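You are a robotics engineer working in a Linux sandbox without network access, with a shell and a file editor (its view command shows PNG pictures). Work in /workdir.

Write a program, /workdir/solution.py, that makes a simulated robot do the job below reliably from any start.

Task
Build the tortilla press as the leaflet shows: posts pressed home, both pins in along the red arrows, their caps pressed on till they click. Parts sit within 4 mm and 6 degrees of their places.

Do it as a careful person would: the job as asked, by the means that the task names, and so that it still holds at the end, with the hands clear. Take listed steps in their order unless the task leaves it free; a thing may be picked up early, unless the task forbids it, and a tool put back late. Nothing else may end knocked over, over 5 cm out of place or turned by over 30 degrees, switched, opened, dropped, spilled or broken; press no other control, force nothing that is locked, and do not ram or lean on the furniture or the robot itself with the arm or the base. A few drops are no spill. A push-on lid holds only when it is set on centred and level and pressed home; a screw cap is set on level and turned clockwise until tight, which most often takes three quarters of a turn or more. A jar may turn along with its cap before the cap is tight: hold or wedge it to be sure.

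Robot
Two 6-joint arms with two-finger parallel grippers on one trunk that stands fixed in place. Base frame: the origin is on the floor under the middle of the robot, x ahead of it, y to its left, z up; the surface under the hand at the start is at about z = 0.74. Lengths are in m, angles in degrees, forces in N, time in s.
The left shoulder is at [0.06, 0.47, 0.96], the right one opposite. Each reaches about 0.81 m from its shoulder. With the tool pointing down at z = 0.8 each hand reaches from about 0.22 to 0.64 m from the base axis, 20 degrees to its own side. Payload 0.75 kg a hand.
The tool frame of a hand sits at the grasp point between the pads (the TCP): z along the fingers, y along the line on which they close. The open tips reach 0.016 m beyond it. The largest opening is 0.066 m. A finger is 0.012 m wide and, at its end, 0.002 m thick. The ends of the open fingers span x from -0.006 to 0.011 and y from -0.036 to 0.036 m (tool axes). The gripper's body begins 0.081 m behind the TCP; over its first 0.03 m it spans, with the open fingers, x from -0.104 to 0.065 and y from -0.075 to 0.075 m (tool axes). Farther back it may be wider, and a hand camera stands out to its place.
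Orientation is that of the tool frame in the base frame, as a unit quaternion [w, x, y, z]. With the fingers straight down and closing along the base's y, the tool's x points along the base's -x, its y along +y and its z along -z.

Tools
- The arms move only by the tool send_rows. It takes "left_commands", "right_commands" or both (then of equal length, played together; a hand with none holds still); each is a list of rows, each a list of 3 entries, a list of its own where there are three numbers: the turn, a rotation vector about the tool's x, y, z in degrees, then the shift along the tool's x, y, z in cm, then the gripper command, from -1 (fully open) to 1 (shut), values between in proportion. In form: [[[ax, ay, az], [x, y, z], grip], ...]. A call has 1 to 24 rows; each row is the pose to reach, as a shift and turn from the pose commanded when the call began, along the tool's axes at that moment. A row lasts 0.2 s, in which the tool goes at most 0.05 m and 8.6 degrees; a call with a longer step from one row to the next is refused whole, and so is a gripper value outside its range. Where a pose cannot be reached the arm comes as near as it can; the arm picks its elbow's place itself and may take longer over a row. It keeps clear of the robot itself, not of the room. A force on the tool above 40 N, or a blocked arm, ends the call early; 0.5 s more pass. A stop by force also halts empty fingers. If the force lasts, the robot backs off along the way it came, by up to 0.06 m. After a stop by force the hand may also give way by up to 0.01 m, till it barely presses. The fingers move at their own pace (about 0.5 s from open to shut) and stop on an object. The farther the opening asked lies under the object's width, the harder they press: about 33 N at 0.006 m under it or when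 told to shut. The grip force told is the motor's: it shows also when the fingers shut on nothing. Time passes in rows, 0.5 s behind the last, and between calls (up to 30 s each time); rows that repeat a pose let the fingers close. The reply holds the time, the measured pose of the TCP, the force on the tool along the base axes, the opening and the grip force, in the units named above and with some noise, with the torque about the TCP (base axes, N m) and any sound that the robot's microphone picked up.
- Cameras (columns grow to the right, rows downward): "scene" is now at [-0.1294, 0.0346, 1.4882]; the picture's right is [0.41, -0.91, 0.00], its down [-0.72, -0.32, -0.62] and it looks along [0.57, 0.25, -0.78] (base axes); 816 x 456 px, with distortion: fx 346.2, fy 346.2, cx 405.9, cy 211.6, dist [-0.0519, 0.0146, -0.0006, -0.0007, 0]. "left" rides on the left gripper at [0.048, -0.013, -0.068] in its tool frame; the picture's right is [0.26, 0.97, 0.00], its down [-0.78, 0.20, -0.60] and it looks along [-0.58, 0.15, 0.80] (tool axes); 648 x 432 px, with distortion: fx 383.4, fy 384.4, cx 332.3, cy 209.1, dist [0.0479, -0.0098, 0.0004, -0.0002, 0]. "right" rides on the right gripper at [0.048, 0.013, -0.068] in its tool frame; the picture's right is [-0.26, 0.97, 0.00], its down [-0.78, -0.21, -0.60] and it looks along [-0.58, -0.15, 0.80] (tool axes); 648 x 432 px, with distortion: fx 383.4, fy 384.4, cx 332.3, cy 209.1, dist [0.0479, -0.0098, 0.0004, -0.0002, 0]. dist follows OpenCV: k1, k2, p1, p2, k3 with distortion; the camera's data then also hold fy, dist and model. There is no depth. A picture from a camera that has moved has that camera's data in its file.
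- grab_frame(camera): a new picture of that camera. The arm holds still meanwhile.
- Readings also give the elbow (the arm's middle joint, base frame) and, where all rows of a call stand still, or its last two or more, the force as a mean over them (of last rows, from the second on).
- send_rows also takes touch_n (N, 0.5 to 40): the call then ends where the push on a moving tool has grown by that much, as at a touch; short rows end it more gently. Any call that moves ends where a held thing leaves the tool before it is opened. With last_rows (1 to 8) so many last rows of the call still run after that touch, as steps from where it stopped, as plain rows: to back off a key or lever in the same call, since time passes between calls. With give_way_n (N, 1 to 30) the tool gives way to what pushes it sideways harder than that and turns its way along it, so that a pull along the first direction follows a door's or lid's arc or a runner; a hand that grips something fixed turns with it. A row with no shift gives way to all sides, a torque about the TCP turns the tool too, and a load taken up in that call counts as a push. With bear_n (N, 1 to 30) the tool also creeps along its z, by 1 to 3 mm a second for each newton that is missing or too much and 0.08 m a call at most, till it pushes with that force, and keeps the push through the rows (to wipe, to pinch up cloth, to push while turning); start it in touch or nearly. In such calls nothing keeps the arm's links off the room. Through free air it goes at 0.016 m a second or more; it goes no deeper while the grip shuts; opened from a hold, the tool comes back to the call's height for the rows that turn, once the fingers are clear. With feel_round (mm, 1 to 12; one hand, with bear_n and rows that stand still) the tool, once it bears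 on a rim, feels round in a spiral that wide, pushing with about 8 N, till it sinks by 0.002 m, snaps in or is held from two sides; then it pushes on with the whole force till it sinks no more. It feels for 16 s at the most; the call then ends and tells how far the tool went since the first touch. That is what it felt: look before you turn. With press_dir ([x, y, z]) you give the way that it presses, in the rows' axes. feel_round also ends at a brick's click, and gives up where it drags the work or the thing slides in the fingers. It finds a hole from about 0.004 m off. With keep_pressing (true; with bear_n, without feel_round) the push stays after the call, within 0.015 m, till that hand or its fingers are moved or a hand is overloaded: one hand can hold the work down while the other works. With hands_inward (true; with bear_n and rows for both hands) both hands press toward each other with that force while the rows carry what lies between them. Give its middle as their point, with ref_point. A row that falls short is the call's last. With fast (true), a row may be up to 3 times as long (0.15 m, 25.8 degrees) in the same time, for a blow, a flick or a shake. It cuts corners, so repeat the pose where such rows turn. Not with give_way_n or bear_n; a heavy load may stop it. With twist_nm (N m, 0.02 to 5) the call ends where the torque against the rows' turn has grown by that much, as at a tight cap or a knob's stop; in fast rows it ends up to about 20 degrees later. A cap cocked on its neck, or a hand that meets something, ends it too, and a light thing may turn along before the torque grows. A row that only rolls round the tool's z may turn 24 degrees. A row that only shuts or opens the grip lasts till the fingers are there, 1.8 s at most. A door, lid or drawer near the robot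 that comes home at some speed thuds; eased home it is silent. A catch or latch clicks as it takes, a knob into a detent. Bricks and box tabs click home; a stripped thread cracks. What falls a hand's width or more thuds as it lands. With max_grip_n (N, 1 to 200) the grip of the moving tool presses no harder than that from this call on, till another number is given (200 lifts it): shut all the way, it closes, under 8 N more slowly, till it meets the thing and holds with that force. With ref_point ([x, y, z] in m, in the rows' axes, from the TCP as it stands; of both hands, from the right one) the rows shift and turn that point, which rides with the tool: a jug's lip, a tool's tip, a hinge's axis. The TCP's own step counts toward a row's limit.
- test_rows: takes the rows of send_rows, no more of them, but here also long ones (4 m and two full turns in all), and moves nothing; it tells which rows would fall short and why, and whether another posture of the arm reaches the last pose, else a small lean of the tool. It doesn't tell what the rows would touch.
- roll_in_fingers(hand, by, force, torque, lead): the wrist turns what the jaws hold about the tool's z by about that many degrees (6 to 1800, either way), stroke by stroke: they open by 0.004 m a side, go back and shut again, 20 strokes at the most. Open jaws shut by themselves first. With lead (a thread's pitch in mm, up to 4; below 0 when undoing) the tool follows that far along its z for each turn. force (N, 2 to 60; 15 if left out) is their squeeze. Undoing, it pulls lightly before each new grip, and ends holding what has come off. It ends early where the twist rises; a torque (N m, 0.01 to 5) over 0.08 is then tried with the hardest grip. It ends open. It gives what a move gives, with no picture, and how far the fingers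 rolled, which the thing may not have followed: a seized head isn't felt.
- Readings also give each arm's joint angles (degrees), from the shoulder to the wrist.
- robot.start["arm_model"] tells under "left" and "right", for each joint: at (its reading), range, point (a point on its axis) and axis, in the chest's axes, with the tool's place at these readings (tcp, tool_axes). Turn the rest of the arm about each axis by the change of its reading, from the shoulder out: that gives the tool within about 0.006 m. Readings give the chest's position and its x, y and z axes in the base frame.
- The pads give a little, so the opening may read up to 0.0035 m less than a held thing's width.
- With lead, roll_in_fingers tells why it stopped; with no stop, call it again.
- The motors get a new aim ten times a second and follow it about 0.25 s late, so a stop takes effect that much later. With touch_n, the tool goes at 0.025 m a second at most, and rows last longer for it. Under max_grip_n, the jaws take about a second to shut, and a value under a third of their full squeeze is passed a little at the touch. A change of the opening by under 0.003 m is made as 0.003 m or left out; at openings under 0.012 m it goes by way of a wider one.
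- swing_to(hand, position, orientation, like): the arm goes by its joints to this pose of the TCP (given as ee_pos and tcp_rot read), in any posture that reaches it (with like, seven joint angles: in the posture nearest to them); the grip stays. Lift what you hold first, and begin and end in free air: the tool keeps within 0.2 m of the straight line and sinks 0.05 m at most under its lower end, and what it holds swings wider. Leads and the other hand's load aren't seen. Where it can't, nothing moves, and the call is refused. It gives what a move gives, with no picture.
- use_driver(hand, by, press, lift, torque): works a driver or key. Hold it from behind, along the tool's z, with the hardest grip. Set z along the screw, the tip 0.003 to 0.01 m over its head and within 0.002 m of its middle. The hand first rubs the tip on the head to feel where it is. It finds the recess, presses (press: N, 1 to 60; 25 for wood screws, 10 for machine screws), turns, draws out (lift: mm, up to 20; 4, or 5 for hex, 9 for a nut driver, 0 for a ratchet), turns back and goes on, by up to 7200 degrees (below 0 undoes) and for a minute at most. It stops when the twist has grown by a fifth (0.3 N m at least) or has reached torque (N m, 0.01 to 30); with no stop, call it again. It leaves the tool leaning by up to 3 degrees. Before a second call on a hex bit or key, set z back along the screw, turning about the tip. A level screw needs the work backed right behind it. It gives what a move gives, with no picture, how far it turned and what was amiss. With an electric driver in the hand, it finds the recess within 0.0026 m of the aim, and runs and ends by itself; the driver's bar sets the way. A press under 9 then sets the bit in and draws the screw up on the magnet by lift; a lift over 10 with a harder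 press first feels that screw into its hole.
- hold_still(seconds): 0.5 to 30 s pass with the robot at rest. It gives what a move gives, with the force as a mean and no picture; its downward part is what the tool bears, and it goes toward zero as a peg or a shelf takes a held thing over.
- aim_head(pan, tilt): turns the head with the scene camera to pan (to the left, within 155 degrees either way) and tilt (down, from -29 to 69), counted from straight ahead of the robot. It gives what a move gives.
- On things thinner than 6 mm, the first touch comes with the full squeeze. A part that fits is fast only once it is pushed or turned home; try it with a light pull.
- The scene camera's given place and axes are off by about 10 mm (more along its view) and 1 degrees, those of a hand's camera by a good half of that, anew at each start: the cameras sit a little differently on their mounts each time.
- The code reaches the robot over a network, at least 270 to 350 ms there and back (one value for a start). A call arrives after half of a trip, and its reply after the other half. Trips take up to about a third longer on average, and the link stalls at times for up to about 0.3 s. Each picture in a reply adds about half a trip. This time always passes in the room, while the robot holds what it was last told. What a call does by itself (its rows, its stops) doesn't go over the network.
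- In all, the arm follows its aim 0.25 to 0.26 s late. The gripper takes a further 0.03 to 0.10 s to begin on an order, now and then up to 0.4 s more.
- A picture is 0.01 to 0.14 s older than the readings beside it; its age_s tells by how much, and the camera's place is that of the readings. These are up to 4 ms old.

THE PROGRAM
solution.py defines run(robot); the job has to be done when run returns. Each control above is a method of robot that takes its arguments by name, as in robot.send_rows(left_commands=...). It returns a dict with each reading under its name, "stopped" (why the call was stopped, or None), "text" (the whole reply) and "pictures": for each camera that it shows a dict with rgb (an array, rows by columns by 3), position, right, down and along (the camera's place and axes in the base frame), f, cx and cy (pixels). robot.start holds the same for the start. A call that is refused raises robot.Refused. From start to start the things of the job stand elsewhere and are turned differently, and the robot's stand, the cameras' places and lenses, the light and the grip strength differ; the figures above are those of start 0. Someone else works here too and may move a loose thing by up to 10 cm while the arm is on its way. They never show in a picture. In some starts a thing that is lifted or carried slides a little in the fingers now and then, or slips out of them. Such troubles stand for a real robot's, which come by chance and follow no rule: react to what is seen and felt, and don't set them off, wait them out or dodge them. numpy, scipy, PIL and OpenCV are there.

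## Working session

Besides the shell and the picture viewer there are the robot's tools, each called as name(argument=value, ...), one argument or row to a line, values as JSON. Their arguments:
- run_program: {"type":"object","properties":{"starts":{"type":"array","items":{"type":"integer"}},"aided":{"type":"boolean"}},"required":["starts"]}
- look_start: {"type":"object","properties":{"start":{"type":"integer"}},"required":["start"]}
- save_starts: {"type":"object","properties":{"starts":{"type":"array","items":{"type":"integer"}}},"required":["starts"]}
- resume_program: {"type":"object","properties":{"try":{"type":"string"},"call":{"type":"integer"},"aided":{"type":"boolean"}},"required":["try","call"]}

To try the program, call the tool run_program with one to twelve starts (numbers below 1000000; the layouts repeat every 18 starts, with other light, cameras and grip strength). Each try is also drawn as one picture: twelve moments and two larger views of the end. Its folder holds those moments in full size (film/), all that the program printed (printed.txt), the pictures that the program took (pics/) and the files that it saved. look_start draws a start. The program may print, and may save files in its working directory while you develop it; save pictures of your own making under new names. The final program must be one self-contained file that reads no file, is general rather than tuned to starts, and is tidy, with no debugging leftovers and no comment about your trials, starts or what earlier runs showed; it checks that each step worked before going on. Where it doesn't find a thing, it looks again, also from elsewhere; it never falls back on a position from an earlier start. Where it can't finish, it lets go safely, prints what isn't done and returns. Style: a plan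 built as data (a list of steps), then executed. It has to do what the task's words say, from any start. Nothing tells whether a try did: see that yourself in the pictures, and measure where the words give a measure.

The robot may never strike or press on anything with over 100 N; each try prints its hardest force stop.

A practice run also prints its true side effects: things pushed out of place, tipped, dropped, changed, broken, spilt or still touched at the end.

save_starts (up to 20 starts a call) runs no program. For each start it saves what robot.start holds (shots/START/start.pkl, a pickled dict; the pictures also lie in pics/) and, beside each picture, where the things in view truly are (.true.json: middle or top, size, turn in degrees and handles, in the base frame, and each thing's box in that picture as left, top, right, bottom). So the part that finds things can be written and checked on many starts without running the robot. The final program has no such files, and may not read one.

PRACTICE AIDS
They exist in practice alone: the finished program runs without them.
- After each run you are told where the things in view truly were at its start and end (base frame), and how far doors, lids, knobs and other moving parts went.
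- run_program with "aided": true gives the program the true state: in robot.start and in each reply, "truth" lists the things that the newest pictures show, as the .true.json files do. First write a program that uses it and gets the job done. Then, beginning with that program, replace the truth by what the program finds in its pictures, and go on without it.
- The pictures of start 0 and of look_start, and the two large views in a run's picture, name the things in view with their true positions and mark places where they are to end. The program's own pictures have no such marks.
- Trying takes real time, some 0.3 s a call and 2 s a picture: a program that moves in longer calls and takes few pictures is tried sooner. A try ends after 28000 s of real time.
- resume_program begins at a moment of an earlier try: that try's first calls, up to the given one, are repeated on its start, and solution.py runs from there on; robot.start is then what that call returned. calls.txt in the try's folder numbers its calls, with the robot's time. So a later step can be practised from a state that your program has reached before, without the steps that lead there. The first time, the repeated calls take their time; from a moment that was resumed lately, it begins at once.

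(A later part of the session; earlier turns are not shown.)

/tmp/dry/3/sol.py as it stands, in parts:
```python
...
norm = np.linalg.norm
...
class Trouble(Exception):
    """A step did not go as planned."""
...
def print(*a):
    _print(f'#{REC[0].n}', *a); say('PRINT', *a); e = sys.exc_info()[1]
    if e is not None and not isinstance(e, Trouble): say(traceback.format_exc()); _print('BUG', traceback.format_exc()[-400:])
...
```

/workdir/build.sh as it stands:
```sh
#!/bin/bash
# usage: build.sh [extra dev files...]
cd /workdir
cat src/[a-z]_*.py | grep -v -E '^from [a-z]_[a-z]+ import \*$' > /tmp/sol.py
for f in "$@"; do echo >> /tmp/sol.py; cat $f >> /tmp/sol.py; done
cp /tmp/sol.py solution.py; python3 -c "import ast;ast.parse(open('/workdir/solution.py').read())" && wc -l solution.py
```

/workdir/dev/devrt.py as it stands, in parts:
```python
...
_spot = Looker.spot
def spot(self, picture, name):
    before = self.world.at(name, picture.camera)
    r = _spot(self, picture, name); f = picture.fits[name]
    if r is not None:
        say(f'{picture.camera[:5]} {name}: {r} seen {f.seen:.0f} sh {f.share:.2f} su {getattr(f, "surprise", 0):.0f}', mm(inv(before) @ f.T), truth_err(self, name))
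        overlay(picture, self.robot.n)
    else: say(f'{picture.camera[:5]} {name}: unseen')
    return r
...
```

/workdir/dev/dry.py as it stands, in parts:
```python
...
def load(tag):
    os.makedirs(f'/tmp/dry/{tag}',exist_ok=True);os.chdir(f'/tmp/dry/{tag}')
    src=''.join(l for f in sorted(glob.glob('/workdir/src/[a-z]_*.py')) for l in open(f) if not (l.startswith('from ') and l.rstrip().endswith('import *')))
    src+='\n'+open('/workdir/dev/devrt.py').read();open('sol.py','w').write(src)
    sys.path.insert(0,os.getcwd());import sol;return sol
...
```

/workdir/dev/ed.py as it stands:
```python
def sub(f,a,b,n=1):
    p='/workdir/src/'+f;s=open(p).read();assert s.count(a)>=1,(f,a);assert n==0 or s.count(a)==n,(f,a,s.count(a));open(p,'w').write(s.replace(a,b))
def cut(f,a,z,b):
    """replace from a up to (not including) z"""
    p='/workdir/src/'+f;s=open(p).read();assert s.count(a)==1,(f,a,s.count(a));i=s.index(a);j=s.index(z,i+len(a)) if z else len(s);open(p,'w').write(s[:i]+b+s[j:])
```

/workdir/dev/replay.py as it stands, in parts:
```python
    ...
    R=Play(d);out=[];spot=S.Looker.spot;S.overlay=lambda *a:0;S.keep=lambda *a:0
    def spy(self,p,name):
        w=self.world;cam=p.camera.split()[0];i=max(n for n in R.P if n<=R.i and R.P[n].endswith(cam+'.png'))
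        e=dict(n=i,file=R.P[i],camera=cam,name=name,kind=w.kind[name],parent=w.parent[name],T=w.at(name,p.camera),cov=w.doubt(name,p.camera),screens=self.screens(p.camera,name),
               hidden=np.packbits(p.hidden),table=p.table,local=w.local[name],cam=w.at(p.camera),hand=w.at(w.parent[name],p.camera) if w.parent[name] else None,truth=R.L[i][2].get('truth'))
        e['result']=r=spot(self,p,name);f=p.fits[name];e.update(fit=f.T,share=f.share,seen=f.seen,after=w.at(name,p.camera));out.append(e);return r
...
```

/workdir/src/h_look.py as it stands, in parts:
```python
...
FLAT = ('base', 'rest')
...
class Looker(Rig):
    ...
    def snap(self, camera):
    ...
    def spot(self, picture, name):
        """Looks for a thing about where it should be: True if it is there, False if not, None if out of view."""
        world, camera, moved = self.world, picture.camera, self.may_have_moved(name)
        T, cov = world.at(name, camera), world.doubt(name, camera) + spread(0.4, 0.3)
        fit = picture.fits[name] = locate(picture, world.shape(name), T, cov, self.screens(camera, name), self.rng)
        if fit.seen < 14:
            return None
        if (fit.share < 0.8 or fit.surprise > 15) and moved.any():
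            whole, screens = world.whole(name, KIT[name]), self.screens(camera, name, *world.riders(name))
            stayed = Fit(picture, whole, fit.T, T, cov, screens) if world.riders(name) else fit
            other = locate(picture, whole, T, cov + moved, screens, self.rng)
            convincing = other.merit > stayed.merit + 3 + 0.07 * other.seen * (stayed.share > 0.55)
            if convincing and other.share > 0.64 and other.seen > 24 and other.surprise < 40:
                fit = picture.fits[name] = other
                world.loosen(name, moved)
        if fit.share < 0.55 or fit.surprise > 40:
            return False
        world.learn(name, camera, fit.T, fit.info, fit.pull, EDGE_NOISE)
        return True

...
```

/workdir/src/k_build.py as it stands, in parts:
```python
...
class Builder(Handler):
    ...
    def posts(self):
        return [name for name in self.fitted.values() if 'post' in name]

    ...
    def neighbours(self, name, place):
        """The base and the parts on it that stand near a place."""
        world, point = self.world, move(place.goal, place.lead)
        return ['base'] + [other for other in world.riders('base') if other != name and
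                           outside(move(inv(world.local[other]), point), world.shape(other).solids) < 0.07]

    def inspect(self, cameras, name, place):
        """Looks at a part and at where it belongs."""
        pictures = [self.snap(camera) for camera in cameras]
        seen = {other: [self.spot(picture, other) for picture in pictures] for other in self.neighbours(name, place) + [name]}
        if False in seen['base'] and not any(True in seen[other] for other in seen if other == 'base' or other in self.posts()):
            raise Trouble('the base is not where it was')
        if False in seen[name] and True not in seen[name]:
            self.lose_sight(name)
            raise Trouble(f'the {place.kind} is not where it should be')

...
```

View /tmp/a.png

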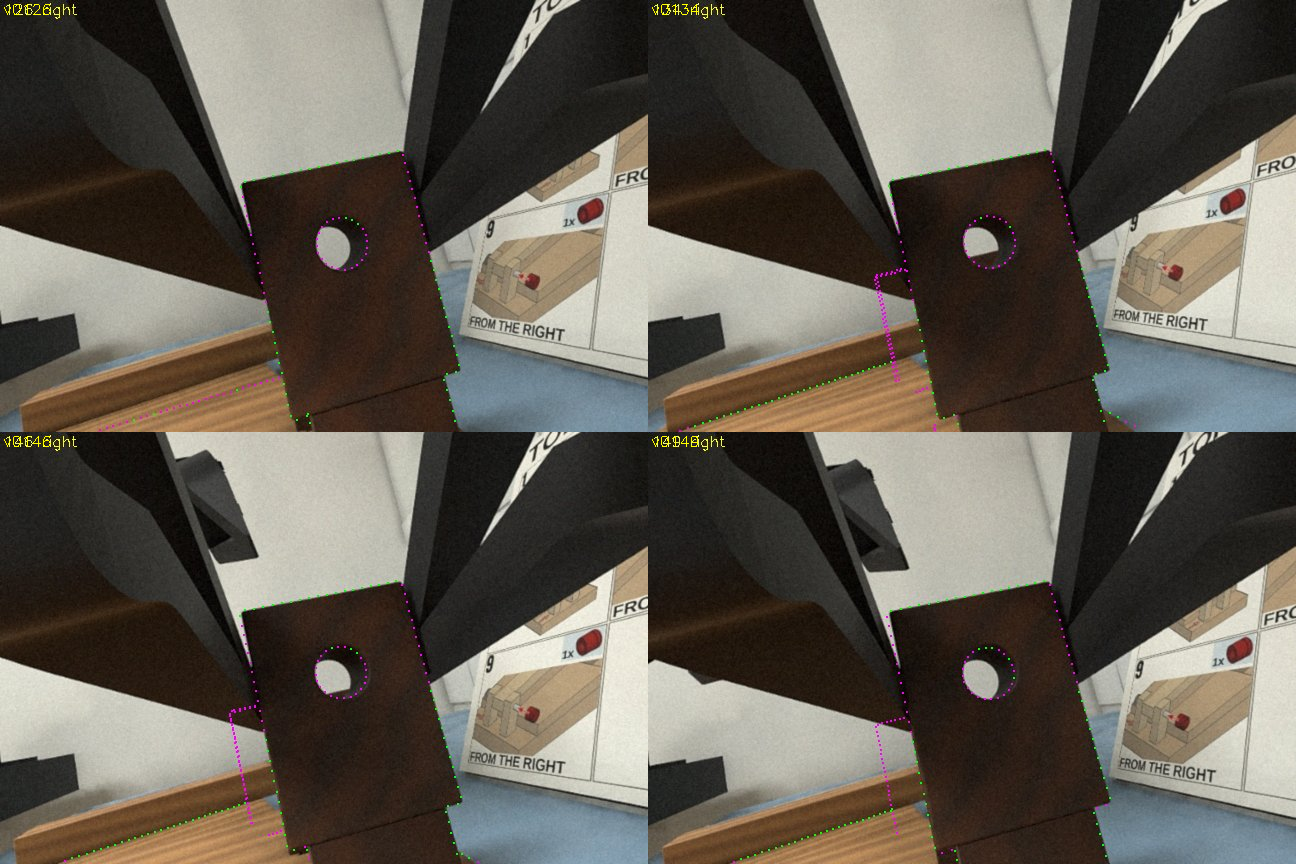

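```bash
cd /workdir; cat > /tmp/mv.py <<'E'
import re,glob,numpy as np
for d in sorted(glob.glob('runs/011_*')):
    for l in open(d+'/log.txt'):
        m=re.match(r'#(\d+)\s+(scene|left|right)\s+(base|rest|plate|lever|short post \d|tall post \d|pin \d|cap \d): (True|False) seen (\d+) sh ([\d.]+) su (\d+) \[(.*?)\](?: err \[(.*)\])?',l)
        if not m: continue
        v=np.array(m[8].split(),float); 
        if m[3] in('base','rest') and m[4]=='True' and (np.linalg.norm(v[:3])>4 or np.linalg.norm(v[3:])>2) and int(m[1])>20:
            print(d[-2:],m[1],m[2],m[3],m[4],m[5],m[6],m[7],v,m[9])
print()
for d in sorted(glob.glob('runs/011_*')):
    o=[]
    for l in open(d+'/log.txt'):
        m=re.match(r'#(\d+)\s+(scene|left|right)\s+(base|rest): (False) seen (\d+) sh ([\d.]+) su (\d+)',l)
        if m: o.append(f'{m[1]}{m[2][0]}{m[3][0]}:{m[5]}/{m[6]}')
    print(d[-2:],' '.join(o))
E
python3 /tmp/mv.py | grep -v '^40 1[3-9][0-9] ' | cut -c1-900; grep -h 'scene  *base: True\|scene  *rest: True' runs/011_start4[0-3]/log.txt | awk '{print $3,$6,$8}' | sort | awk 'NR%8==0' | tr '\n' ';'
```

```text
36 477 left base True 436 0.88 6 [ 2.5 -2.  -3.1 -0.1 -0.3  0.2] 1.6 0.4 0.1
38 54 left base True 485 0.99 2 [ 1.  -4.4  0.   0.1 -0.   0.3] -6.4  4.3  0. 
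43 33 right base True 504 0.99 2 [ 0.7  4.   0.3 -0.1  0.1 -0.5]  0.3 -1.9  0. 
43 72 left base True 458 0.86 16 [ 4.5  0.4 -0.9  0.5 -0.8  0.5] -0.2 -2.1 -0.1
45 22 right base True 483 0.97 7 [15.9 -0.5 -0.7  0.5  0.1  0. ]   3.7 -10.6   0.3
45 42 left base True 498 0.94 3 [-0.7 -4.7 -0.4 -0.1 -0.2  0.3]  6.3  2.9 -0.1
46 351 left base True 160 0.78 15 [ 2.8  1.2  2.6 -1.  -0.3  0.3]  5.1 -2.9 -0.1
47 638 left base True 208 0.78 19 [ 4.1 -2.2  1.1  0.3 -1.  -0.3]  3.3 -1.7  0. 

36 
37 
38 
40 118rb:37/0.18 126rb:60/0.19 138rb:63/0.25 149lb:309/0.80
41 
42 
43 
44 
45 25rb:478/0.05 232rb:22/0.37
46 
47 
49 
base: 132 0.91;base: 171 0.96;base: 179 0.95;base: 203 0.97;base: 61 0.87;base: 85 0.85;rest: 41 0.83;rest: 43 0.97;rest: 59 0.95;rest: 85 0.94;rest: 87 0.94;rest: 93 0.86;rest: 94 0.88;
```

```bash
cd /workdir; cat > /tmp/e.py <<'E'
import sys; sys.path.insert(0,'dev')
from ed import *
sub('h_look.py','def spot(self, picture, name):','def spot(self, picture, name, stays=False):')
sub('h_look.py','''        if (fit.share < 0.8 or fit.surprise > 15) and moved.any():''','''        if (fit.share < 0.8 or fit.surprise > 15) and moved.any() and not stays:''')
sub('h_look.py','''            if convincing and other.share > 0.64 and other.seen > 24 and other.surprise < 40:''',
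'''            least_share, least_seen = (0.72, 130) if name in FLAT else (0.64, 24)
            if convincing and other.share > least_share and other.seen > least_seen and other.surprise < 40:''')
cut('k_build.py','''        pictures = [self.snap(camera) for camera in cameras]''','''        if False in seen[name] and''','''        pictures, seen = [self.snap(camera) for camera in cameras], {}
        for other in self.neighbours(name, place) + [name]:
            seen[other] = []
            for picture in pictures:
                seen[other].append(self.spot(picture, other, stays=other == 'base' and True in seen[other]))
        missed = any(there is False and picture.fits['base'].seen > 100 for there, picture in zip(seen['base'], pictures))
        if missed and not any(True in seen[other] for other in seen if other == 'base' or other in self.posts()):
            raise Trouble('the base is not where it was')
''')
E
python3 /tmp/e.py; sed -i 's/^def spot(self, picture, name):/def spot(self, picture, name, stays=False):/; s/r = _spot(self, picture, name);/r = _spot(self, picture, name, stays);/' dev/devrt.py; grep -n "spot" dev/dry.py dev/replay.py dev/fake.py | head; ./build.sh dev/devrt.py
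```

```text
dev/dry.py:47:    def spot(self,p,name): p.fits[name]=types.SimpleNamespace(share=1,seen=100);return True
dev/dry.py:75:    B.snap,B.spot,B.survey,B.close_on,B.push=snap,spot,survey,close_on,push_
dev/replay.py:1:# replays a run with its own solution.py and dumps every spot() with the state before it
dev/replay.py:23:    R=Play(d);out=[];spot=S.Looker.spot;S.overlay=lambda *a:0;S.keep=lambda *a:0
dev/replay.py:28:        e['result']=r=spot(self,p,name);f=p.fits[name];e.update(fit=f.T,share=f.share,seen=f.seen,after=w.at(name,p.camera));out.append(e);return r
dev/replay.py:29:    S.Looker.spot=spy;S.run(R);pickle.dump(out,open(f'/tmp/rp/{os.path.basename(d)}.pkl','wb'));print(len(out),R.i,len(R.L))
dev/fake.py:37:    S.Rig.spot=lambda self,p,n:True
2697 solution.py
```

```bash
cd /workdir; sed -i 's/def spot(self,p,name): p.fits/def spot(self,p,name,stays=False): p.fits/' dev/dry.py; sed -i 's/def spy(self,p,name)/def spy(self,p,name,stays=False)/; s/r=spot(self,p,name);/r=spot(self,p,name,stays);/' dev/replay.py; timeout 500 python3 dev/dry.py 4 2>&1 | tail -5; ./build.sh dev/devrt.py
```

```text
4 t=843 calls=508 pics=163 cpu=59 base [375. -62. -93.] slide_r=1 down=1 air=3 | #198 plate: there is no clear way for the arm | #508 The press is built.
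2697 solution.py
```

run_program(
  starts=[54,57,60,62,65,48,50,51,52,53,58,55],
  aided=true,
)

```text
start 54: the program ran to its end; ended at 1276 s after 663 calls; force stops 0; side effects: none; picture: runs/012_start54/film.png
truly, at the start (base frame, m): tortilla press base middle [0.431, 0.035, 0.757], turned 83.0 degrees; press plate middle [0.4, 0.247, 0.761], turned -95.0 degrees; lever middle [0.408, 0.379, 0.751], turned -89.0 degrees; steel pin middle [0.345, -0.168, 0.757], turned -2.0 degrees; steel pin middle [0.297, -0.167, 0.757], turned -2.0 degrees; short post middle [0.732, -0.209, 0.75], turned 130.0 degrees; short post middle [0.659, -0.152, 0.75], turned -94.0 degrees; tall post middle [0.468, -0.162, 0.75], turned 30.0 degrees; tall post middle [0.474, -0.253, 0.75], turned -153.0 degrees; red cap middle [0.342, -0.262, 0.756], turned -2.0 degrees; red cap middle [0.294, -0.261, 0.756], turned -2.0 degrees; pin rest middle [0.321, -0.193, 0.748], turned -92.0 degrees
truly, at the end (base frame, m): tortilla press base middle [0.384, 0.025, 0.757], turned 92.0 degrees; press plate middle [0.363, 0.024, 0.795], turned 92.0 degrees; lever middle [0.368, 0.024, 0.827], turned 92.0 degrees; steel pin middle [0.272, 0.021, 0.804], turned -177.0 degrees; steel pin middle [0.496, 0.029, 0.826], turned 2.0 degrees; short post middle [0.273, -0.008, 0.788], turned -88.0 degrees; short post middle [0.271, 0.05, 0.788], turned -88.0 degrees; tall post middle [0.497, 0.0, 0.799], turned -88.0 degrees; tall post middle [0.495, 0.057, 0.799], turned -88.0 degrees; red cap middle [0.495, 0.079, 0.826], turned 2.0 degrees; red cap middle [0.27, 0.071, 0.804], turned -177.0 degrees; pin rest middle [0.32, -0.194, 0.748], turned -92.0 degrees
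#605 lever cap: the cap did not click
#663 The press is built.

start 57: the program ran to its end; ended at 1376 s after 755 calls; force stops 2, the hardest at 43 N; side effects: none; picture: runs/012_start57/film.png
truly, at the start (base frame, m): tortilla press base middle [0.464, -0.011, 0.757], turned 88.0 degrees; press plate middle [0.442, 0.198, 0.761], turned -84.0 degrees; lever middle [0.384, 0.368, 0.751], turned -91.0 degrees; steel pin middle [0.36, -0.283, 0.757], turned 19.0 degrees; steel pin middle [0.315, -0.299, 0.757], turned 19.0 degrees; short post middle [0.217, 0.022, 0.75], turned -86.0 degrees; short post middle [0.559, -0.307, 0.75], turned -148.0 degrees; tall post middle [0.259, -0.142, 0.75], turned 18.0 degrees; tall post middle [0.498, -0.185, 0.75], turned 96.0 degrees; red cap middle [0.391, -0.372, 0.756], turned 19.0 degrees; red cap middle [0.345, -0.388, 0.756], turned 19.0 degrees; pin rest middle [0.346, -0.315, 0.748], turned -71.0 degrees; leaflet middle [0.732, -0.001, 0.873], turned -90.0 degrees
truly, at the end (base frame, m): tortilla press base middle [0.401, -0.001, 0.757], turned 84.0 degrees; press plate middle [0.379, 0.001, 0.795], turned 85.0 degrees; lever middle [0.385, 0.001, 0.827], turned 84.0 degrees; steel pin middle [0.512, -0.011, 0.826], turned 174.0 degrees; steel pin middle [0.289, 0.01, 0.804], turned 175.0 degrees; short post middle [0.287, -0.019, 0.788], turned 84.0 degrees; short post middle [0.292, 0.039, 0.788], turned -96.0 degrees; tall post middle [0.509, -0.041, 0.799], turned -96.0 degrees; tall post middle [0.515, 0.017, 0.799], turned -96.0 degrees; red cap middle [0.518, 0.038, 0.826], turned 174.0 degrees; red cap middle [0.294, 0.059, 0.804], turned -5.0 degrees; pin rest middle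 [0.347, -0.316, 0.748], turned -71.0 degrees
#33 bring the base within reach: the short post did not come along
#263 second short post: the short post is 0.9 mm short of its place and 0.1 mm aside
#755 The press is built.

start 60: the program ran to its end; ended at 1454 s after 772 calls; force stops 3, the hardest at 47 N; side effects: none; picture: runs/012_start60/film.png
truly, at the start (base frame, m): tortilla press base middle [0.455, 0.037, 0.757], turned -97.0 degrees; press plate middle [0.526, 0.259, 0.761], turned -101.0 degrees; lever middle [0.41, 0.452, 0.751], turned -77.0 degrees; steel pin middle [0.409, -0.197, 0.757], turned 9.0 degrees; steel pin middle [0.361, -0.205, 0.757], turned 9.0 degrees; short post middle [0.27, -0.108, 0.75], turned 88.0 degrees; short post middle [0.585, -0.149, 0.75], turned -158.0 degrees; tall post middle [0.269, 0.012, 0.75], turned -142.0 degrees; tall post middle [0.5, -0.142, 0.75], turned 71.0 degrees; red cap middle [0.424, -0.29, 0.756], turned 9.0 degrees; red cap middle [0.377, -0.298, 0.756], turned 9.0 degrees; pin rest middle [0.39, -0.227, 0.748], turned -81.0 degrees
truly, at the end (base frame, m): tortilla press base middle [0.394, 0.039, 0.757], turned -95.0 degrees; press plate middle [0.415, 0.038, 0.795], turned -95.0 degrees; lever middle [0.41, 0.039, 0.827], turned -94.0 degrees; steel pin middle [0.283, 0.049, 0.826], turned 176.0 degrees; steel pin middle [0.506, 0.029, 0.804], turned -5.0 degrees; short post middle [0.508, 0.059, 0.788], turned -95.0 degrees; short post middle [0.504, 0.001, 0.788], turned -95.0 degrees; tall post middle [0.285, 0.078, 0.799], turned 85.0 degrees; tall post middle [0.28, 0.02, 0.799], turned -95.0 degrees; red cap middle [0.279, 0.0, 0.826], turned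 176.0 degrees; red cap middle [0.501, -0.021, 0.804], turned -5.0 degrees; pin rest middle [0.388, -0.228, 0.748], turned -81.0 degrees
#275 second tall post: the tall post is 1.7 mm short of its place and 0.2 mm aside
#661 look the press over: the plate pin had to be pushed home
#685 look the press over: the plate pin had to be pushed home
#707 look the press over: the plate pin had to be pushed home
#729 look the press over: the plate pin had to be pushed home
#739 look the press over: the plate pin is not seen in its place
#748 look the press over: the plate pin is not seen in its place
#771 look the press over: the plate pin had to be pushed home
#772 Not done: look the press over

start 62: the program ran to its end; ended at 1328 s after 804 calls; force stops 0; side effects: none; picture: runs/012_start62/film.png
truly, at the start (base frame, m): tortilla press base middle [0.498, -0.068, 0.757], turned -93.0 degrees; press plate middle [0.577, 0.131, 0.761], turned -88.0 degrees; lever middle [0.562, 0.302, 0.751], turned -71.0 degrees; steel pin middle [0.463, -0.326, 0.757], turned -28.0 degrees; steel pin middle [0.42, -0.303, 0.757], turned -28.0 degrees; short post middle [0.504, -0.2, 0.75], turned 179.0 degrees; short post middle [0.724, -0.286, 0.75], turned 95.0 degrees; tall post middle [0.617, -0.272, 0.75], turned 76.0 degrees; tall post middle [0.381, -0.231, 0.75], turned -158.0 degrees; red cap middle [0.418, -0.409, 0.756], turned -28.0 degrees; red cap middle [0.376, -0.386, 0.756], turned -28.0 degrees; pin rest middle [0.43, -0.338, 0.748], turned -118.0 degrees
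truly, at the end (base frame, m): tortilla press base middle [0.417, -0.064, 0.757], turned -96.0 degrees; press plate middle [0.43, 0.442, 0.761], turned -90.0 degrees; lever middle [0.562, 0.302, 0.751], turned -71.0 degrees; steel pin middle [0.463, -0.326, 0.757], turned -28.0 degrees; steel pin middle [0.42, -0.303, 0.757], turned -28.0 degrees; short post middle [0.531, -0.048, 0.788], turned -96.0 degrees; short post middle [0.525, -0.105, 0.788], turned -96.0 degrees; tall post middle [0.302, -0.081, 0.799], turned -96.0 degrees; tall post middle [0.308, -0.023, 0.799], turned -96.0 degrees; red cap middle [0.418, -0.409, 0.756], turned -28.0 degrees; red cap middle [0.376, -0.386, 0.756], turned -28.0 degrees; pin rest middle [0.43, -0.338, 0.748], turned -118.0 degrees
#333 plate: there is no way to get a good hold of the plate
#415 plate: there is no way to get a good hold of the plate
#502 plate: there is no way to get a good hold of the plate
#558 plate: the plate slipped out of the left hand
#629 plate: the plate slipped out of the left hand
#716 plate: there is no way to get a good hold of the plate
#801 plate: there is no way to get a good hold of the plate
#804 Not done: plate, plate pin, plate cap, lever, lever pin, lever cap, look the press over

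start 65: the program ran to its end; ended at 1198 s after 633 calls; force stops 1, the hardest at 40 N; side effects: none; picture: runs/012_start65/film.png
truly, at the start (base frame, m): tortilla press base middle [0.512, 0.029, 0.757], turned -93.0 degrees; press plate middle [0.571, 0.23, 0.761], turned -90.0 degrees; lever middle [0.579, 0.423, 0.751], turned 120.0 degrees; steel pin middle [0.469, -0.21, 0.757], turned -8.0 degrees; steel pin middle [0.421, -0.203, 0.757], turned -8.0 degrees; short post middle [0.393, -0.103, 0.75], turned -15.0 degrees; short post middle [0.553, -0.336, 0.75], turned 144.0 degrees; tall post middle [0.685, -0.131, 0.75], turned 54.0 degrees; tall post middle [0.668, -0.224, 0.75], turned 7.0 degrees; red cap middle [0.455, -0.303, 0.756], turned -8.0 degrees; red cap middle [0.408, -0.296, 0.756], turned -8.0 degrees; pin rest middle [0.442, -0.233, 0.748], turned -98.0 degrees
truly, at the end (base frame, m): tortilla press base middle [0.411, 0.049, 0.757], turned -92.0 degrees; press plate middle [0.432, 0.048, 0.795], turned -92.0 degrees; lever middle [0.426, 0.049, 0.827], turned -92.0 degrees; steel pin middle [0.523, 0.045, 0.804], turned 178.0 degrees; steel pin middle [0.299, 0.053, 0.826], turned 178.0 degrees; short post middle [0.522, 0.016, 0.788], turned -92.0 degrees; short post middle [0.524, 0.074, 0.788], turned -92.0 degrees; tall post middle [0.298, 0.023, 0.799], turned -92.0 degrees; tall post middle [0.3, 0.081, 0.799], turned -92.0 degrees; red cap middle [0.297, 0.003, 0.826], turned 178.0 degrees; red cap middle [0.521, -0.005, 0.804], turned -2.0 degrees
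#633 The press is built.

start 48: the program ran to its end; ended at 1132 s after 601 calls; force stops 0; side effects: none; picture: runs/012_start48/film.png
truly, at the start (base frame, m): tortilla press base middle [0.411, 0.021, 0.757], turned -91.0 degrees; press plate middle [0.496, 0.238, 0.761], turned -81.0 degrees; lever middle [0.509, 0.429, 0.751], turned -82.0 degrees; steel pin middle [0.412, -0.149, 0.757], turned 15.0 degrees; steel pin middle [0.366, -0.161, 0.757], turned 15.0 degrees; short post middle [0.492, -0.341, 0.75], turned 3.0 degrees; short post middle [0.385, -0.372, 0.75], turned 116.0 degrees; tall post middle [0.255, -0.166, 0.75], turned -77.0 degrees; tall post middle [0.665, -0.19, 0.75], turned 21.0 degrees; red cap middle [0.436, -0.24, 0.756], turned 15.0 degrees; red cap middle [0.39, -0.252, 0.756], turned 15.0 degrees; pin rest middle [0.396, -0.18, 0.748], turned -75.0 degrees
truly, at the end (base frame, m): tortilla press base middle [0.41, 0.019, 0.757], turned -91.0 degrees; press plate middle [0.431, 0.02, 0.795], turned -91.0 degrees; lever middle [0.426, 0.019, 0.827], turned -90.0 degrees; steel pin middle [0.522, 0.017, 0.804], turned 179.0 degrees; steel pin middle [0.298, 0.019, 0.826], turned 179.0 degrees; short post middle [0.522, -0.012, 0.788], turned -91.0 degrees; short post middle [0.522, 0.046, 0.788], turned -91.0 degrees; tall post middle [0.298, -0.009, 0.799], turned -91.0 degrees; tall post middle [0.298, 0.049, 0.799], turned -91.0 degrees; red cap middle [0.297, -0.031, 0.826], turned 179.0 degrees; red cap middle [0.521, -0.033, 0.804], turned -1.0 degrees
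#574 look the press over: the plate pin is not seen in its place
#583 look the press over: the second short post is not seen in its place
#592 look the press over: the lever pin is not seen in its place
#601 The press is built.

start 50: the program ran to its end; ended at 1232 s after 660 calls; force stops 0; side effects: none; picture: runs/012_start50/film.png
truly, at the start (base frame, m): tortilla press base middle [0.349, 0.084, 0.757], turned -93.0 degrees; press plate middle [0.392, 0.285, 0.761], turned -91.0 degrees; lever middle [0.419, 0.524, 0.751], turned -40.0 degrees; steel pin middle [0.285, -0.167, 0.757], turned 2.0 degrees; steel pin middle [0.237, -0.169, 0.757], turned 2.0 degrees; short post middle [0.578, -0.008, 0.75], turned 17.0 degrees; short post middle [0.323, -0.058, 0.75], turned 0.0 degrees; tall post middle [0.484, -0.212, 0.75], turned -19.0 degrees; tall post middle [0.43, -0.1, 0.75], turned -170.0 degrees; red cap middle [0.288, -0.261, 0.756], turned 2.0 degrees; red cap middle [0.24, -0.263, 0.756], turned 2.0 degrees; pin rest middle [0.263, -0.194, 0.748], turned -88.0 degrees
truly, at the end (base frame, m): tortilla press base middle [0.386, 0.047, 0.757], turned -85.0 degrees; press plate middle [0.407, 0.05, 0.795], turned -85.0 degrees; lever middle [0.402, 0.049, 0.827], turned -85.0 degrees; steel pin middle [0.498, 0.056, 0.804], turned -175.0 degrees; steel pin middle [0.275, 0.037, 0.826], turned 5.0 degrees; short post middle [0.5, 0.028, 0.788], turned -85.0 degrees; short post middle [0.495, 0.086, 0.788], turned -85.0 degrees; tall post middle [0.272, 0.067, 0.799], turned -85.0 degrees; tall post middle [0.277, 0.009, 0.799], turned -85.0 degrees; red cap middle [0.502, 0.006, 0.804], turned 5.0 degrees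; red cap middle [0.28, -0.013, 0.826], turned 5.0 degrees; pin rest middle [0.264, -0.194, 0.748], turned -88.0 degrees
#306 plate: the plate slipped out of the left hand
#660 The press is built.

start 51: the program ran to its end; ended at 1363 s after 748 calls; force stops 0; side effects: none; picture: runs/012_start51/film.png
truly, at the start (base frame, m): tortilla press base middle [0.492, 0.063, 0.757], turned 98.0 degrees; press plate middle [0.489, 0.279, 0.761], turned -88.0 degrees; lever middle [0.478, 0.464, 0.751], turned -86.0 degrees; steel pin middle [0.352, -0.126, 0.757], turned 18.0 degrees; steel pin middle [0.306, -0.141, 0.757], turned 18.0 degrees; short post middle [0.514, -0.127, 0.75], turned 172.0 degrees; short post middle [0.495, -0.264, 0.75], turned -92.0 degrees; tall post middle [0.617, -0.255, 0.75], turned 128.0 degrees; tall post middle [0.411, -0.356, 0.75], turned -134.0 degrees; red cap middle [0.381, -0.215, 0.756], turned 18.0 degrees; red cap middle [0.336, -0.23, 0.756], turned 18.0 degrees; pin rest middle [0.338, -0.158, 0.748], turned -72.0 degrees
truly, at the end (base frame, m): tortilla press base middle [0.382, 0.035, 0.757], turned 90.0 degrees; press plate middle [0.36, 0.036, 0.795], turned 90.0 degrees; lever middle [0.366, 0.035, 0.827], turned 90.0 degrees; steel pin middle [0.494, 0.037, 0.826], turned 0.0 degrees; steel pin middle [0.27, 0.035, 0.804], turned -180.0 degrees; short post middle [0.27, 0.006, 0.788], turned -90.0 degrees; short post middle [0.269, 0.064, 0.788], turned -90.0 degrees; tall post middle [0.494, 0.007, 0.799], turned -90.0 degrees; tall post middle [0.493, 0.065, 0.799], turned -90.0 degrees; red cap middle [0.494, 0.087, 0.826], turned -180.0 degrees; red cap middle [0.27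, 0.085, 0.804], turned -180.0 degrees
#217 first tall post: the tall post slipped out of the right hand
#729 look the press over: the lever pin had to be pushed home
#739 look the press over: the lever cap is not seen in its place
#748 The press is built.

start 52: the program ran to its end; ended at 1375 s after 737 calls; force stops 0; side effects: none; picture: runs/012_start52/film.png
truly, at the start (base frame, m): tortilla press base middle [0.402, 0.14, 0.757], turned 90.0 degrees; press plate middle [0.451, 0.35, 0.761], turned -86.0 degrees; lever middle [0.353, 0.522, 0.751], turned -77.0 degrees; steel pin middle [0.396, -0.087, 0.757], turned -15.0 degrees; steel pin middle [0.349, -0.074, 0.757], turned -15.0 degrees; short post middle [0.535, -0.019, 0.75], turned -42.0 degrees; short post middle [0.549, -0.164, 0.75], turned 124.0 degrees; tall post middle [0.254, -0.047, 0.75], turned -100.0 degrees; tall post middle [0.433, -0.257, 0.75], turned 161.0 degrees; red cap middle [0.371, -0.178, 0.756], turned -15.0 degrees; red cap middle [0.325, -0.165, 0.756], turned -15.0 degrees; pin rest middle [0.366, -0.106, 0.748], turned -105.0 degrees
truly, at the end (base frame, m): tortilla press base middle [0.387, 0.087, 0.757], turned 95.0 degrees; press plate middle [0.365, 0.086, 0.795], turned 96.0 degrees; lever middle [0.371, 0.086, 0.827], turned 96.0 degrees; steel pin middle [0.275, 0.077, 0.804], turned -175.0 degrees; steel pin middle [0.498, 0.098, 0.826], turned -174.0 degrees; short post middle [0.272, 0.105, 0.788], turned -84.0 degrees; short post middle [0.278, 0.047, 0.788], turned -85.0 degrees; tall post middle [0.501, 0.069, 0.799], turned 95.0 degrees; tall post middle [0.495, 0.126, 0.799], turned -85.0 degrees; red cap middle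 [0.27, 0.126, 0.804], turned 5.0 degrees; red cap middle [0.493, 0.148, 0.826], turned -174.0 degrees
#66 bring the base within reach: there is no room to set the short post aside
#147 second short post: the short post slipped out of the right hand
#239 second tall post: the tall post slipped out of the right hand
#508 lever: the lever slipped out of the left hand
#737 The press is built.

start 53: the program ran to its end; ended at 1435 s after 753 calls; force stops 0; side effects: none; picture: runs/012_start53/film.png
truly, at the start (base frame, m): tortilla press base middle [0.434, -0.102, 0.757], turned -97.0 degrees; press plate middle [0.428, 0.142, 0.761], turned -98.0 degrees; lever middle [0.422, 0.318, 0.751], turned -74.0 degrees; steel pin middle [0.398, -0.284, 0.757], turned 4.0 degrees; steel pin middle [0.35, -0.287, 0.757], turned 4.0 degrees; short post middle [0.638, -0.157, 0.75], turned 171.0 degrees; short post middle [0.501, -0.346, 0.75], turned -32.0 degrees; tall post middle [0.612, -0.407, 0.75], turned 14.0 degrees; tall post middle [0.362, -0.475, 0.75], turned 58.0 degrees; red cap middle [0.404, -0.378, 0.756], turned 4.0 degrees; red cap middle [0.357, -0.381, 0.756], turned 4.0 degrees; pin rest middle [0.376, -0.312, 0.748], turned -86.0 degrees
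truly, at the end (base frame, m): tortilla press base middle [0.383, -0.042, 0.757], turned -96.0 degrees; press plate middle [0.404, -0.042, 0.795], turned -96.0 degrees; lever middle [0.398, -0.043, 0.827], turned -95.0 degrees; steel pin middle [0.271, -0.032, 0.826], turned -5.0 degrees; steel pin middle [0.494, -0.054, 0.804], turned -6.0 degrees; short post middle [0.491, -0.082, 0.788], turned -96.0 degrees; short post middle [0.497, -0.024, 0.788], turned -96.0 degrees; tall post middle [0.268, -0.06, 0.799], turned -96.0 degrees; tall post middle [0.274, -0.002, 0.799], turned -96.0 degrees; red cap middle [0.267, -0.082, 0.826], turned 175.0 degrees; red cap middle [0.489, -0.104, 0.804], turned -6.0 degrees; pin rest middle [0.373, -0.312, 0.748], turned -86.0 degrees
#613 look the press over: the plate pin had to be pushed home
#637 look the press over: the plate pin had to be pushed home
#661 look the press over: the plate pin had to be pushed home
#683 look the press over: the plate pin had to be pushed home
#708 look the press over: the plate pin had to be pushed home
#730 look the press over: the plate pin had to be pushed home
#752 look the press over: the plate pin had to be pushed home
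#753 Not done: look the press over

start 58: the program ran to its end; ended at 1376 s after 761 calls; force stops 1, the hardest at 40 N; side effects: none; picture: runs/012_start58/film.png
truly, at the start (base frame, m): tortilla press base middle [0.42, -0.069, 0.757], turned -89.0 degrees; press plate middle [0.418, 0.137, 0.761], turned -82.0 degrees; lever middle [0.415, 0.313, 0.751], turned -77.0 degrees; steel pin middle [0.288, -0.318, 0.757], turned 5.0 degrees; steel pin middle [0.24, -0.323, 0.757], turned 5.0 degrees; short post middle [0.401, -0.259, 0.75], turned -74.0 degrees; short post middle [0.563, -0.38, 0.75], turned -147.0 degrees; tall post middle [0.493, -0.225, 0.75], turned -7.0 degrees; tall post middle [0.416, -0.407, 0.75], turned -109.0 degrees; red cap middle [0.297, -0.412, 0.756], turned 5.0 degrees; red cap middle [0.249, -0.416, 0.756], turned 5.0 degrees; pin rest middle [0.267, -0.346, 0.748], turned -85.0 degrees
truly, at the end (base frame, m): tortilla press base middle [0.389, -0.067, 0.757], turned -94.0 degrees; press plate middle [0.41, -0.067, 0.795], turned -94.0 degrees; lever middle [0.404, -0.067, 0.827], turned -94.0 degrees; steel pin middle [0.501, -0.075, 0.804], turned 176.0 degrees; steel pin middle [0.277, -0.059, 0.826], turned -4.0 degrees; short post middle [0.503, -0.046, 0.788], turned -94.0 degrees; short post middle [0.499, -0.103, 0.788], turned -94.0 degrees; tall post middle [0.276, -0.088, 0.799], turned -94.0 degrees; tall post middle [0.279, -0.031, 0.799], turned -94.0 degrees; red cap middle [0.498, -0.125, 0.804], turned -4.0 degrees; red cap middle [0.274, -0.108, 0.826], turned -4.0 degrees; pin rest middle [0.268, -0.347, 0.748], turned -85.0 degrees
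#646 look the press over: the plate pin had to be pushed home
#668 look the press over: the plate pin had to be pushed home
#684 look the press over: the pin is not where it was
#694 look the press over: the plate pin is not seen in its place
#715 look the press over: the plate pin had to be pushed home
#737 look the press over: the plate pin had to be pushed home
#760 look the press over: the plate pin had to be pushed home
#761 Not done: look the press over

start 55: the program ran to its end; ended at 1128 s after 645 calls; force stops 0; side effects: none; picture: runs/012_start55/film.png
truly, at the start (base frame, m): tortilla press base middle [0.349, -0.064, 0.757], turned -94.0 degrees; press plate middle [0.358, 0.216, 0.761], turned -68.0 degrees; lever middle [0.409, 0.444, 0.751], turned 115.0 degrees; steel pin middle [0.294, -0.268, 0.757], turned -6.0 degrees; steel pin middle [0.246, -0.263, 0.757], turned -6.0 degrees; short post middle [0.395, -0.359, 0.75], turned 118.0 degrees; short post middle [0.331, -0.473, 0.75], turned -136.0 degrees; tall post middle [0.412, -0.258, 0.75], turned -28.0 degrees; tall post middle [0.656, -0.211, 0.75], turned -18.0 degrees; red cap middle [0.284, -0.362, 0.756], turned -6.0 degrees; red cap middle [0.236, -0.356, 0.756], turned -6.0 degrees; pin rest middle [0.268, -0.291, 0.748], turned -96.0 degrees; leaflet middle [0.712, 0.088, 0.873], turned -89.0 degrees
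truly, at the end (base frame, m): tortilla press base middle [0.38, -0.022, 0.757], turned -90.0 degrees; press plate middle [0.401, -0.021, 0.795], turned -90.0 degrees; lever middle [0.396, -0.021, 0.827], turned -90.0 degrees; steel pin middle [0.493, -0.023, 0.804], turned 0.0 degrees; steel pin middle [0.268, -0.022, 0.826], turned 0.0 degrees; short post middle [0.492, 0.007, 0.788], turned -90.0 degrees; short post middle [0.492, -0.051, 0.788], turned -90.0 degrees; tall post middle [0.268, 0.008, 0.799], turned -90.0 degrees; tall post middle [0.268, -0.05, 0.799], turned -91.0 degrees; red cap middle [0.493, -0.073, 0.804], turned 0.0 degrees; red cap middle [0.268, -0.072, 0.826], turned 179.0 degrees; pin rest middle [0.264, -0.292, 0.748], turned -96.0 degrees
#635 look the press over: the plate pin had to be pushed home
#645 The press is built.
```

```bash
cd /workdir; ls runs/012_start53 | grep -v '^v0' | head -30; cat > dev/final.py <<'E'
# end state from the last truth in the log
import pickle,glob,sys,numpy as np
for d in sorted(glob.glob(f'runs/{sys.argv[1]}_*')):
    L=pickle.load(open(d+'/log.pkl','rb'))
    T={}
    for n,k,r in L:
        if n=='grab_frame' and isinstance(r,dict) and r.get('truth'):
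            for x in r['truth']: T[x['name']]=x
    print(d[-7:],list(T)[:14] if len(sys.argv)>2 else '')
    break
E
python3 dev/final.py 012 1; W=200 dev/lg 012_start53 570 640 'unseen|< route|< picks|> confirm|> back_off|take_view True|(short|tall) post [12]: True' | head -120
```

```text
calls.txt
film
film.png
log.pkl
log.txt
pics
printed.txt
solution.py
start.pkl
state00_0.pkl
state01_19.pkl
state02_50.pkl
state03_93.pkl
state04_151.pkl
state05_202.pkl
state06_260.pkl
state07_301.pkl
state08_362.pkl
state09_421.pkl
state10_460.pkl
state11_521.pkl
state12_586.pkl
start48 ['tortilla press base', 'press plate', 'lever', 'steel pin', 'short post', 'tall post', 'red cap', 'pin rest', 'leaflet']
#571 right base: True seen 86 sh 0.84 su 3 [1.1 0.2 -0.3 0.1 0.2 -0.] err [1.9 0. -0.1]
#571 left base: True seen 76 sh 0.97 su 2 [-0. -0.2 -0.1 0.2 0.1 -0.4] err [1.8 0.1 -0.1]
#571 right plate: True seen 91 sh 0.59 su 0 [-0.2 0. 0.1 -0.1 -0.1 -0.] err [2.3 -0.2 -0.2]
#571 right lever: True seen 61 sh 0.99 su 1 [0. 0. 0.3 0.1 0.1 0.] err [1.5 1.3 -1.]
#571 left lever: True seen 20 sh 0.92 su 2 [0.1 0.6 0.3 0. 0. 0.] err [1.6 1.2 -1.]
#571 right cap 2: True seen 67 sh 0.93 su 0 [0.3 -0. 0.1 -0. -0.1 0.1] err [2.2 0. -0.2]
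#571 < inspect out 5.0 aside 0.1 deg 0.3 [5. 0.1 0.1 0. 0.3 -0.1] cpu 1.2
#572 < advance (0.002) met 0.0 out 2.2 aside 1.0 deg 0.0 [2.2 -0.9 0.3 -0. -0. -0.] right p [277. -89.9 838.] F [-2.5, -2.8, -1.5] op 0.0208 
#573 < push [-1. -8. -0.] right p [277.1 -88.9 838.4] F [-2.4, -6.0, -3.2] op 0.0208 | [1. 8. 0.] left p [277.9 28.7 825.4] F [0.9, 8.3, -1.7] op 0.0206 
#574 < push [-1. -14. -0.] right p [277.1 -88.5 838.4] F [-3.9, -15.4, -2.9] op 0.0208 | [1. 14. 0.] left p [277.7 28.4 825.5] F [2.0, 15.0, -2.7] op 0.0206 
#575 TEXT heard: snap
#575 < push [-1. -20. -0.] right p [277.3 -88.1 838.1] F [-4.5, -22.4, -1.5] op 0.0208 | [1. 20. 0.] left p [276.4 27.7 825.3] F [-0.5, 23.8, -0.6] op 0.0206 
#576 < push [-2. -26. -0.] right p [277.2 -86.8 838.3] F [-4.2, -25.4, -1.5] op 0.0208 | [2. 26. 0.] left p [275.8 26.4 825.7] F [0.5, 24.1, -3.0] op 0.0206 
#577 < push [0. 0. 0.] right p [277.4 -86.4 838.3] F [-1.4, 0.6, -1.2] op 0.0208 | [0. 0. 0.] left p [275.9 26.1 825.5] F [0.3, -1.7, -4.4] op 0.0206 
#577 > let_go right base
#578 < push [0. 0. 0.] right p [277.4 -86.4 838.3] F [-0.3, 0.0, -2.2] op 0.0208 
#581 > push_home left pin 2 pin[-39. -112. 87.]
#582 < advance (-0.001 2) met 0.0 out -1.1 aside 2.3 deg 0.3 [1.1 1.1 -1.4 0. 0.3 0.1] left p [276.8 25.7 824.6] F [-0.1, 1.4, -1.1] op 0.0206 
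#582 > let_go left base
#583 < push [0. 0. 0.] left p [276.7 25.8 825.] F [0.6, 0.0, 0.8] op 0.0206 
#586 ======== 12 look the press over t=1101.7 cpu=109
#586 > check_press (short post[-29. 112. 34.] short post[29. 112. 34.] tall post[-29. -112. 34.] tall p
#586 > take_stock
#590 scene base: True seen 87 sh 0.89 su 0 [0.3 -0.2 -0. 0. -0. 0.3] err [2.6 0.9 -0.1]
#590 scene rest: True seen 73 sh 0.95 su 1 [0.2 -0.2 -0.1 -0. 0.1 0.] err [4.7 -0.4 0.5]
#594 left base: True seen 89 sh 0.95 su 5 [2.3 -1. 1.1 -0.1 0.2 -0.1] err [2.4 0.2 -0.1]
#594 left plate: True seen 129 sh 0.57 su 2 [0.2 -0.2 0.5 -0.3 0.1 0.2] err [2.9 0.3 0.1]
#594 left pin 1: True seen 36 sh 0.73 su 2 [-2.8 0.2 0.1 0. 0.1 0.] err [2.4 2.6 1.]
#594 left lever: True seen 199 sh 0.93 su 5 [-0. 0.1 -0.3 0.3 -0.6 0.2] err [1.2 1.2 -0.8]
#594 left pin 2: True seen 40 sh 0.81 su 2 [-2. 0.4 0.4 0. 0. -0.] err [1.7 -0.1 0.6]
#599 right base: True seen 164 sh 0.81 su 1 [-0.1 0.3 0. -0.2 0.2 -0.2] err [2.5 0.7 -0.1]
#599 right plate: False seen 136 sh 0.53 su 1 [-0.4 -0.1 0. 0.1 -0.1 0.1] err [2.4 -0. 0.1]
#599 right cap 1: True seen 32 sh 0.98 su 0 [0.3 0. 0. 0. 0. -0.] err [1.4 -0.5 1.]
#599 right lever: True seen 206 sh 0.82 su 1 [-0.2 0.3 -0. -0. -0. -0.1] err [0.8 0.7 -0.9]
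#599 right cap 2: True seen 37 sh 0.99 su 1 [1. 0.4 0.2 -0. -0.1 0.2] err [2.2 -0.8 0.7]
#600 > regrip pin 1 pin[-39. 112. 65.] {left right}
#600 > close_on left pin 1 G[-14. 0. 10. 0. 120. 0.] [31. 43. 84. 85. 45. -134.]
#605 left pin 1: True seen 86 sh 0.75 su 2 [0.8 0.6 -1. 0. 0.2 -0.1] err [2.2 1.5 0.9]
#607 < settle 0.43 
#608 < hold left p [495.4 11.1 814.7] F [-1.6, 0.2, -0.2] op 0.0206 off [0.6 0. 0.3 0. 0. -0.] 
#608 > push_home left pin 1 pin[-39. 112. 65.]
#609 < advance (-0.001 2) met 10.2 out 1.6 aside 1.4 deg 0.1 [-1.6 1.5 -0.8 0. -0.1 -0.1] left p [496.4 9. 814.3] F [-5.6, 10.6, 2.2] op 0.0206 
#609 > let_go left base
#610 < push [0. 0. 0.65] left p [496.3 9.1 814.3] F [-2.7, 3.1, -0.4] op 0.0206 
#613 PRINT look the press over: the plate pin had to be pushed home
#613 > recover
#613 > check_press (short post[-29. 112. 34.] short post[29. 112. 34.] tall post[-29. -112. 34.] tall p
#613 > take_stock
#615 scene base: True seen 84 sh 0.89 su 0 [0.1 0.4 0.1 -0. 0. -0.1] err [1.6 1.3 -0.1]
#615 scene rest: True seen 73 sh 0.95 su 1 [0.2 -0.2 -0.1 -0. 0. 0.] err [4.7 -0.5 0.5]
#619 left base: True seen 173 sh 0.94 su 2 [1.2 -0.1 1. -0. -0.3 -0.4] err [1.6 1.2 -0.1]
#619 left plate: True seen 242 sh 0.60 su 2 [-0.2 0.1 -0.5 0.1 -0.1 -0.3] err [2.1 0.8 -0.]
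#619 left pin 1: True seen 32 sh 0.82 su 1 [-1.6 0.4 0.2 0. 0. -0.] err [1.6 2.6 1.1]
#619 left lever: True seen 203 sh 0.84 su 1 [-0.1 0.2 0. 0.2 -0. 0.1] err [1.4 1.5 -0.8]
#619 left pin 2: True seen 37 sh 0.80 su 1 [-1. -0. 0.1 0. 0. 0.1] err [2. 1.3 0.7]
#624 right base: True seen 229 sh 0.87 su 3 [1.3 1.1 0.8 0. -0.3 -0.1] err [1.8 1.1 -0.1]
#624 right plate: True seen 205 sh 0.69 su 1 [-0.3 -0.2 -0.1 0.1 -0. -0.1] err [2. 0.7 0.]
#624 right cap 1: True seen 44 sh 1.00 su 0 [-0.2 0.3 0.1 0. 0. 0.1] err [2. 1. 1.]
#624 right lever: True seen 223 sh 0.98 su 2 [-0.6 0.1 0. -0.2 -0. -0.1] err [1.4 1.3 -0.8]
#624 right cap 2: True seen 40 sh 0.96 su 0 [-0.1 0.1 -0. 0. 0. 0.] err [1.5 0.4 0.8]
#625 > regrip pin 1 pin[-39. 112. 65.] {left right}
#625 > close_on left pin 1 G[-14. 0. 10. 0. 120. 0.] [31. 43. 84. 84. 45. -134.]
#630 left pin 1: True seen 86 sh 0.72 su 2 [0.9 0.6 -0.8 0. 0. -0.1] err [1.7 2. 1.]
#631 < settle 1.12 
#632 < hold left p [495.4 9.4 815.6] F [-0.6, 0.9, 0.3] op 0.0207 off [1.5 -0. 0.6 -0. 0.1 0.] 
#632 > push_home left pin 1 pin[-39. 112. 65.]
#633 < advance (-0.001 2) met 7.9 out 2.7 aside 0.9 deg 0.3 [-2.7 0.8 -0.5 -0. 0.2 -0.3] left p [496.2 9. 815.4] F [-2.4, 8.1, -0.2] op 0.0206 
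#633 > let_go left base
#634 < push [0. 0. 0.65] left p [496.2 9.2 815.4] F [-4.1, 3.0, 0.2] op 0.0206 
#637 PRINT look the press over: the plate pin had to be pushed home
#637 > recover
#637 > check_press (short post[-29. 112. 34.] short post[29. 112. 34.] tall post[-29. -112. 34.] tall p
#637 > take_stock
#639 scene base: True seen 83 sh 0.91 su 0 [0.1 0.3 0. 0. 0. -0.1] err [2. 0.9 -0.1]
#639 scene rest: True seen 73 sh 0.93 su 1 [0.2 -0.2 -0.1 -0. 0.1 0.] err [4.7 -0.5 0.5]
```

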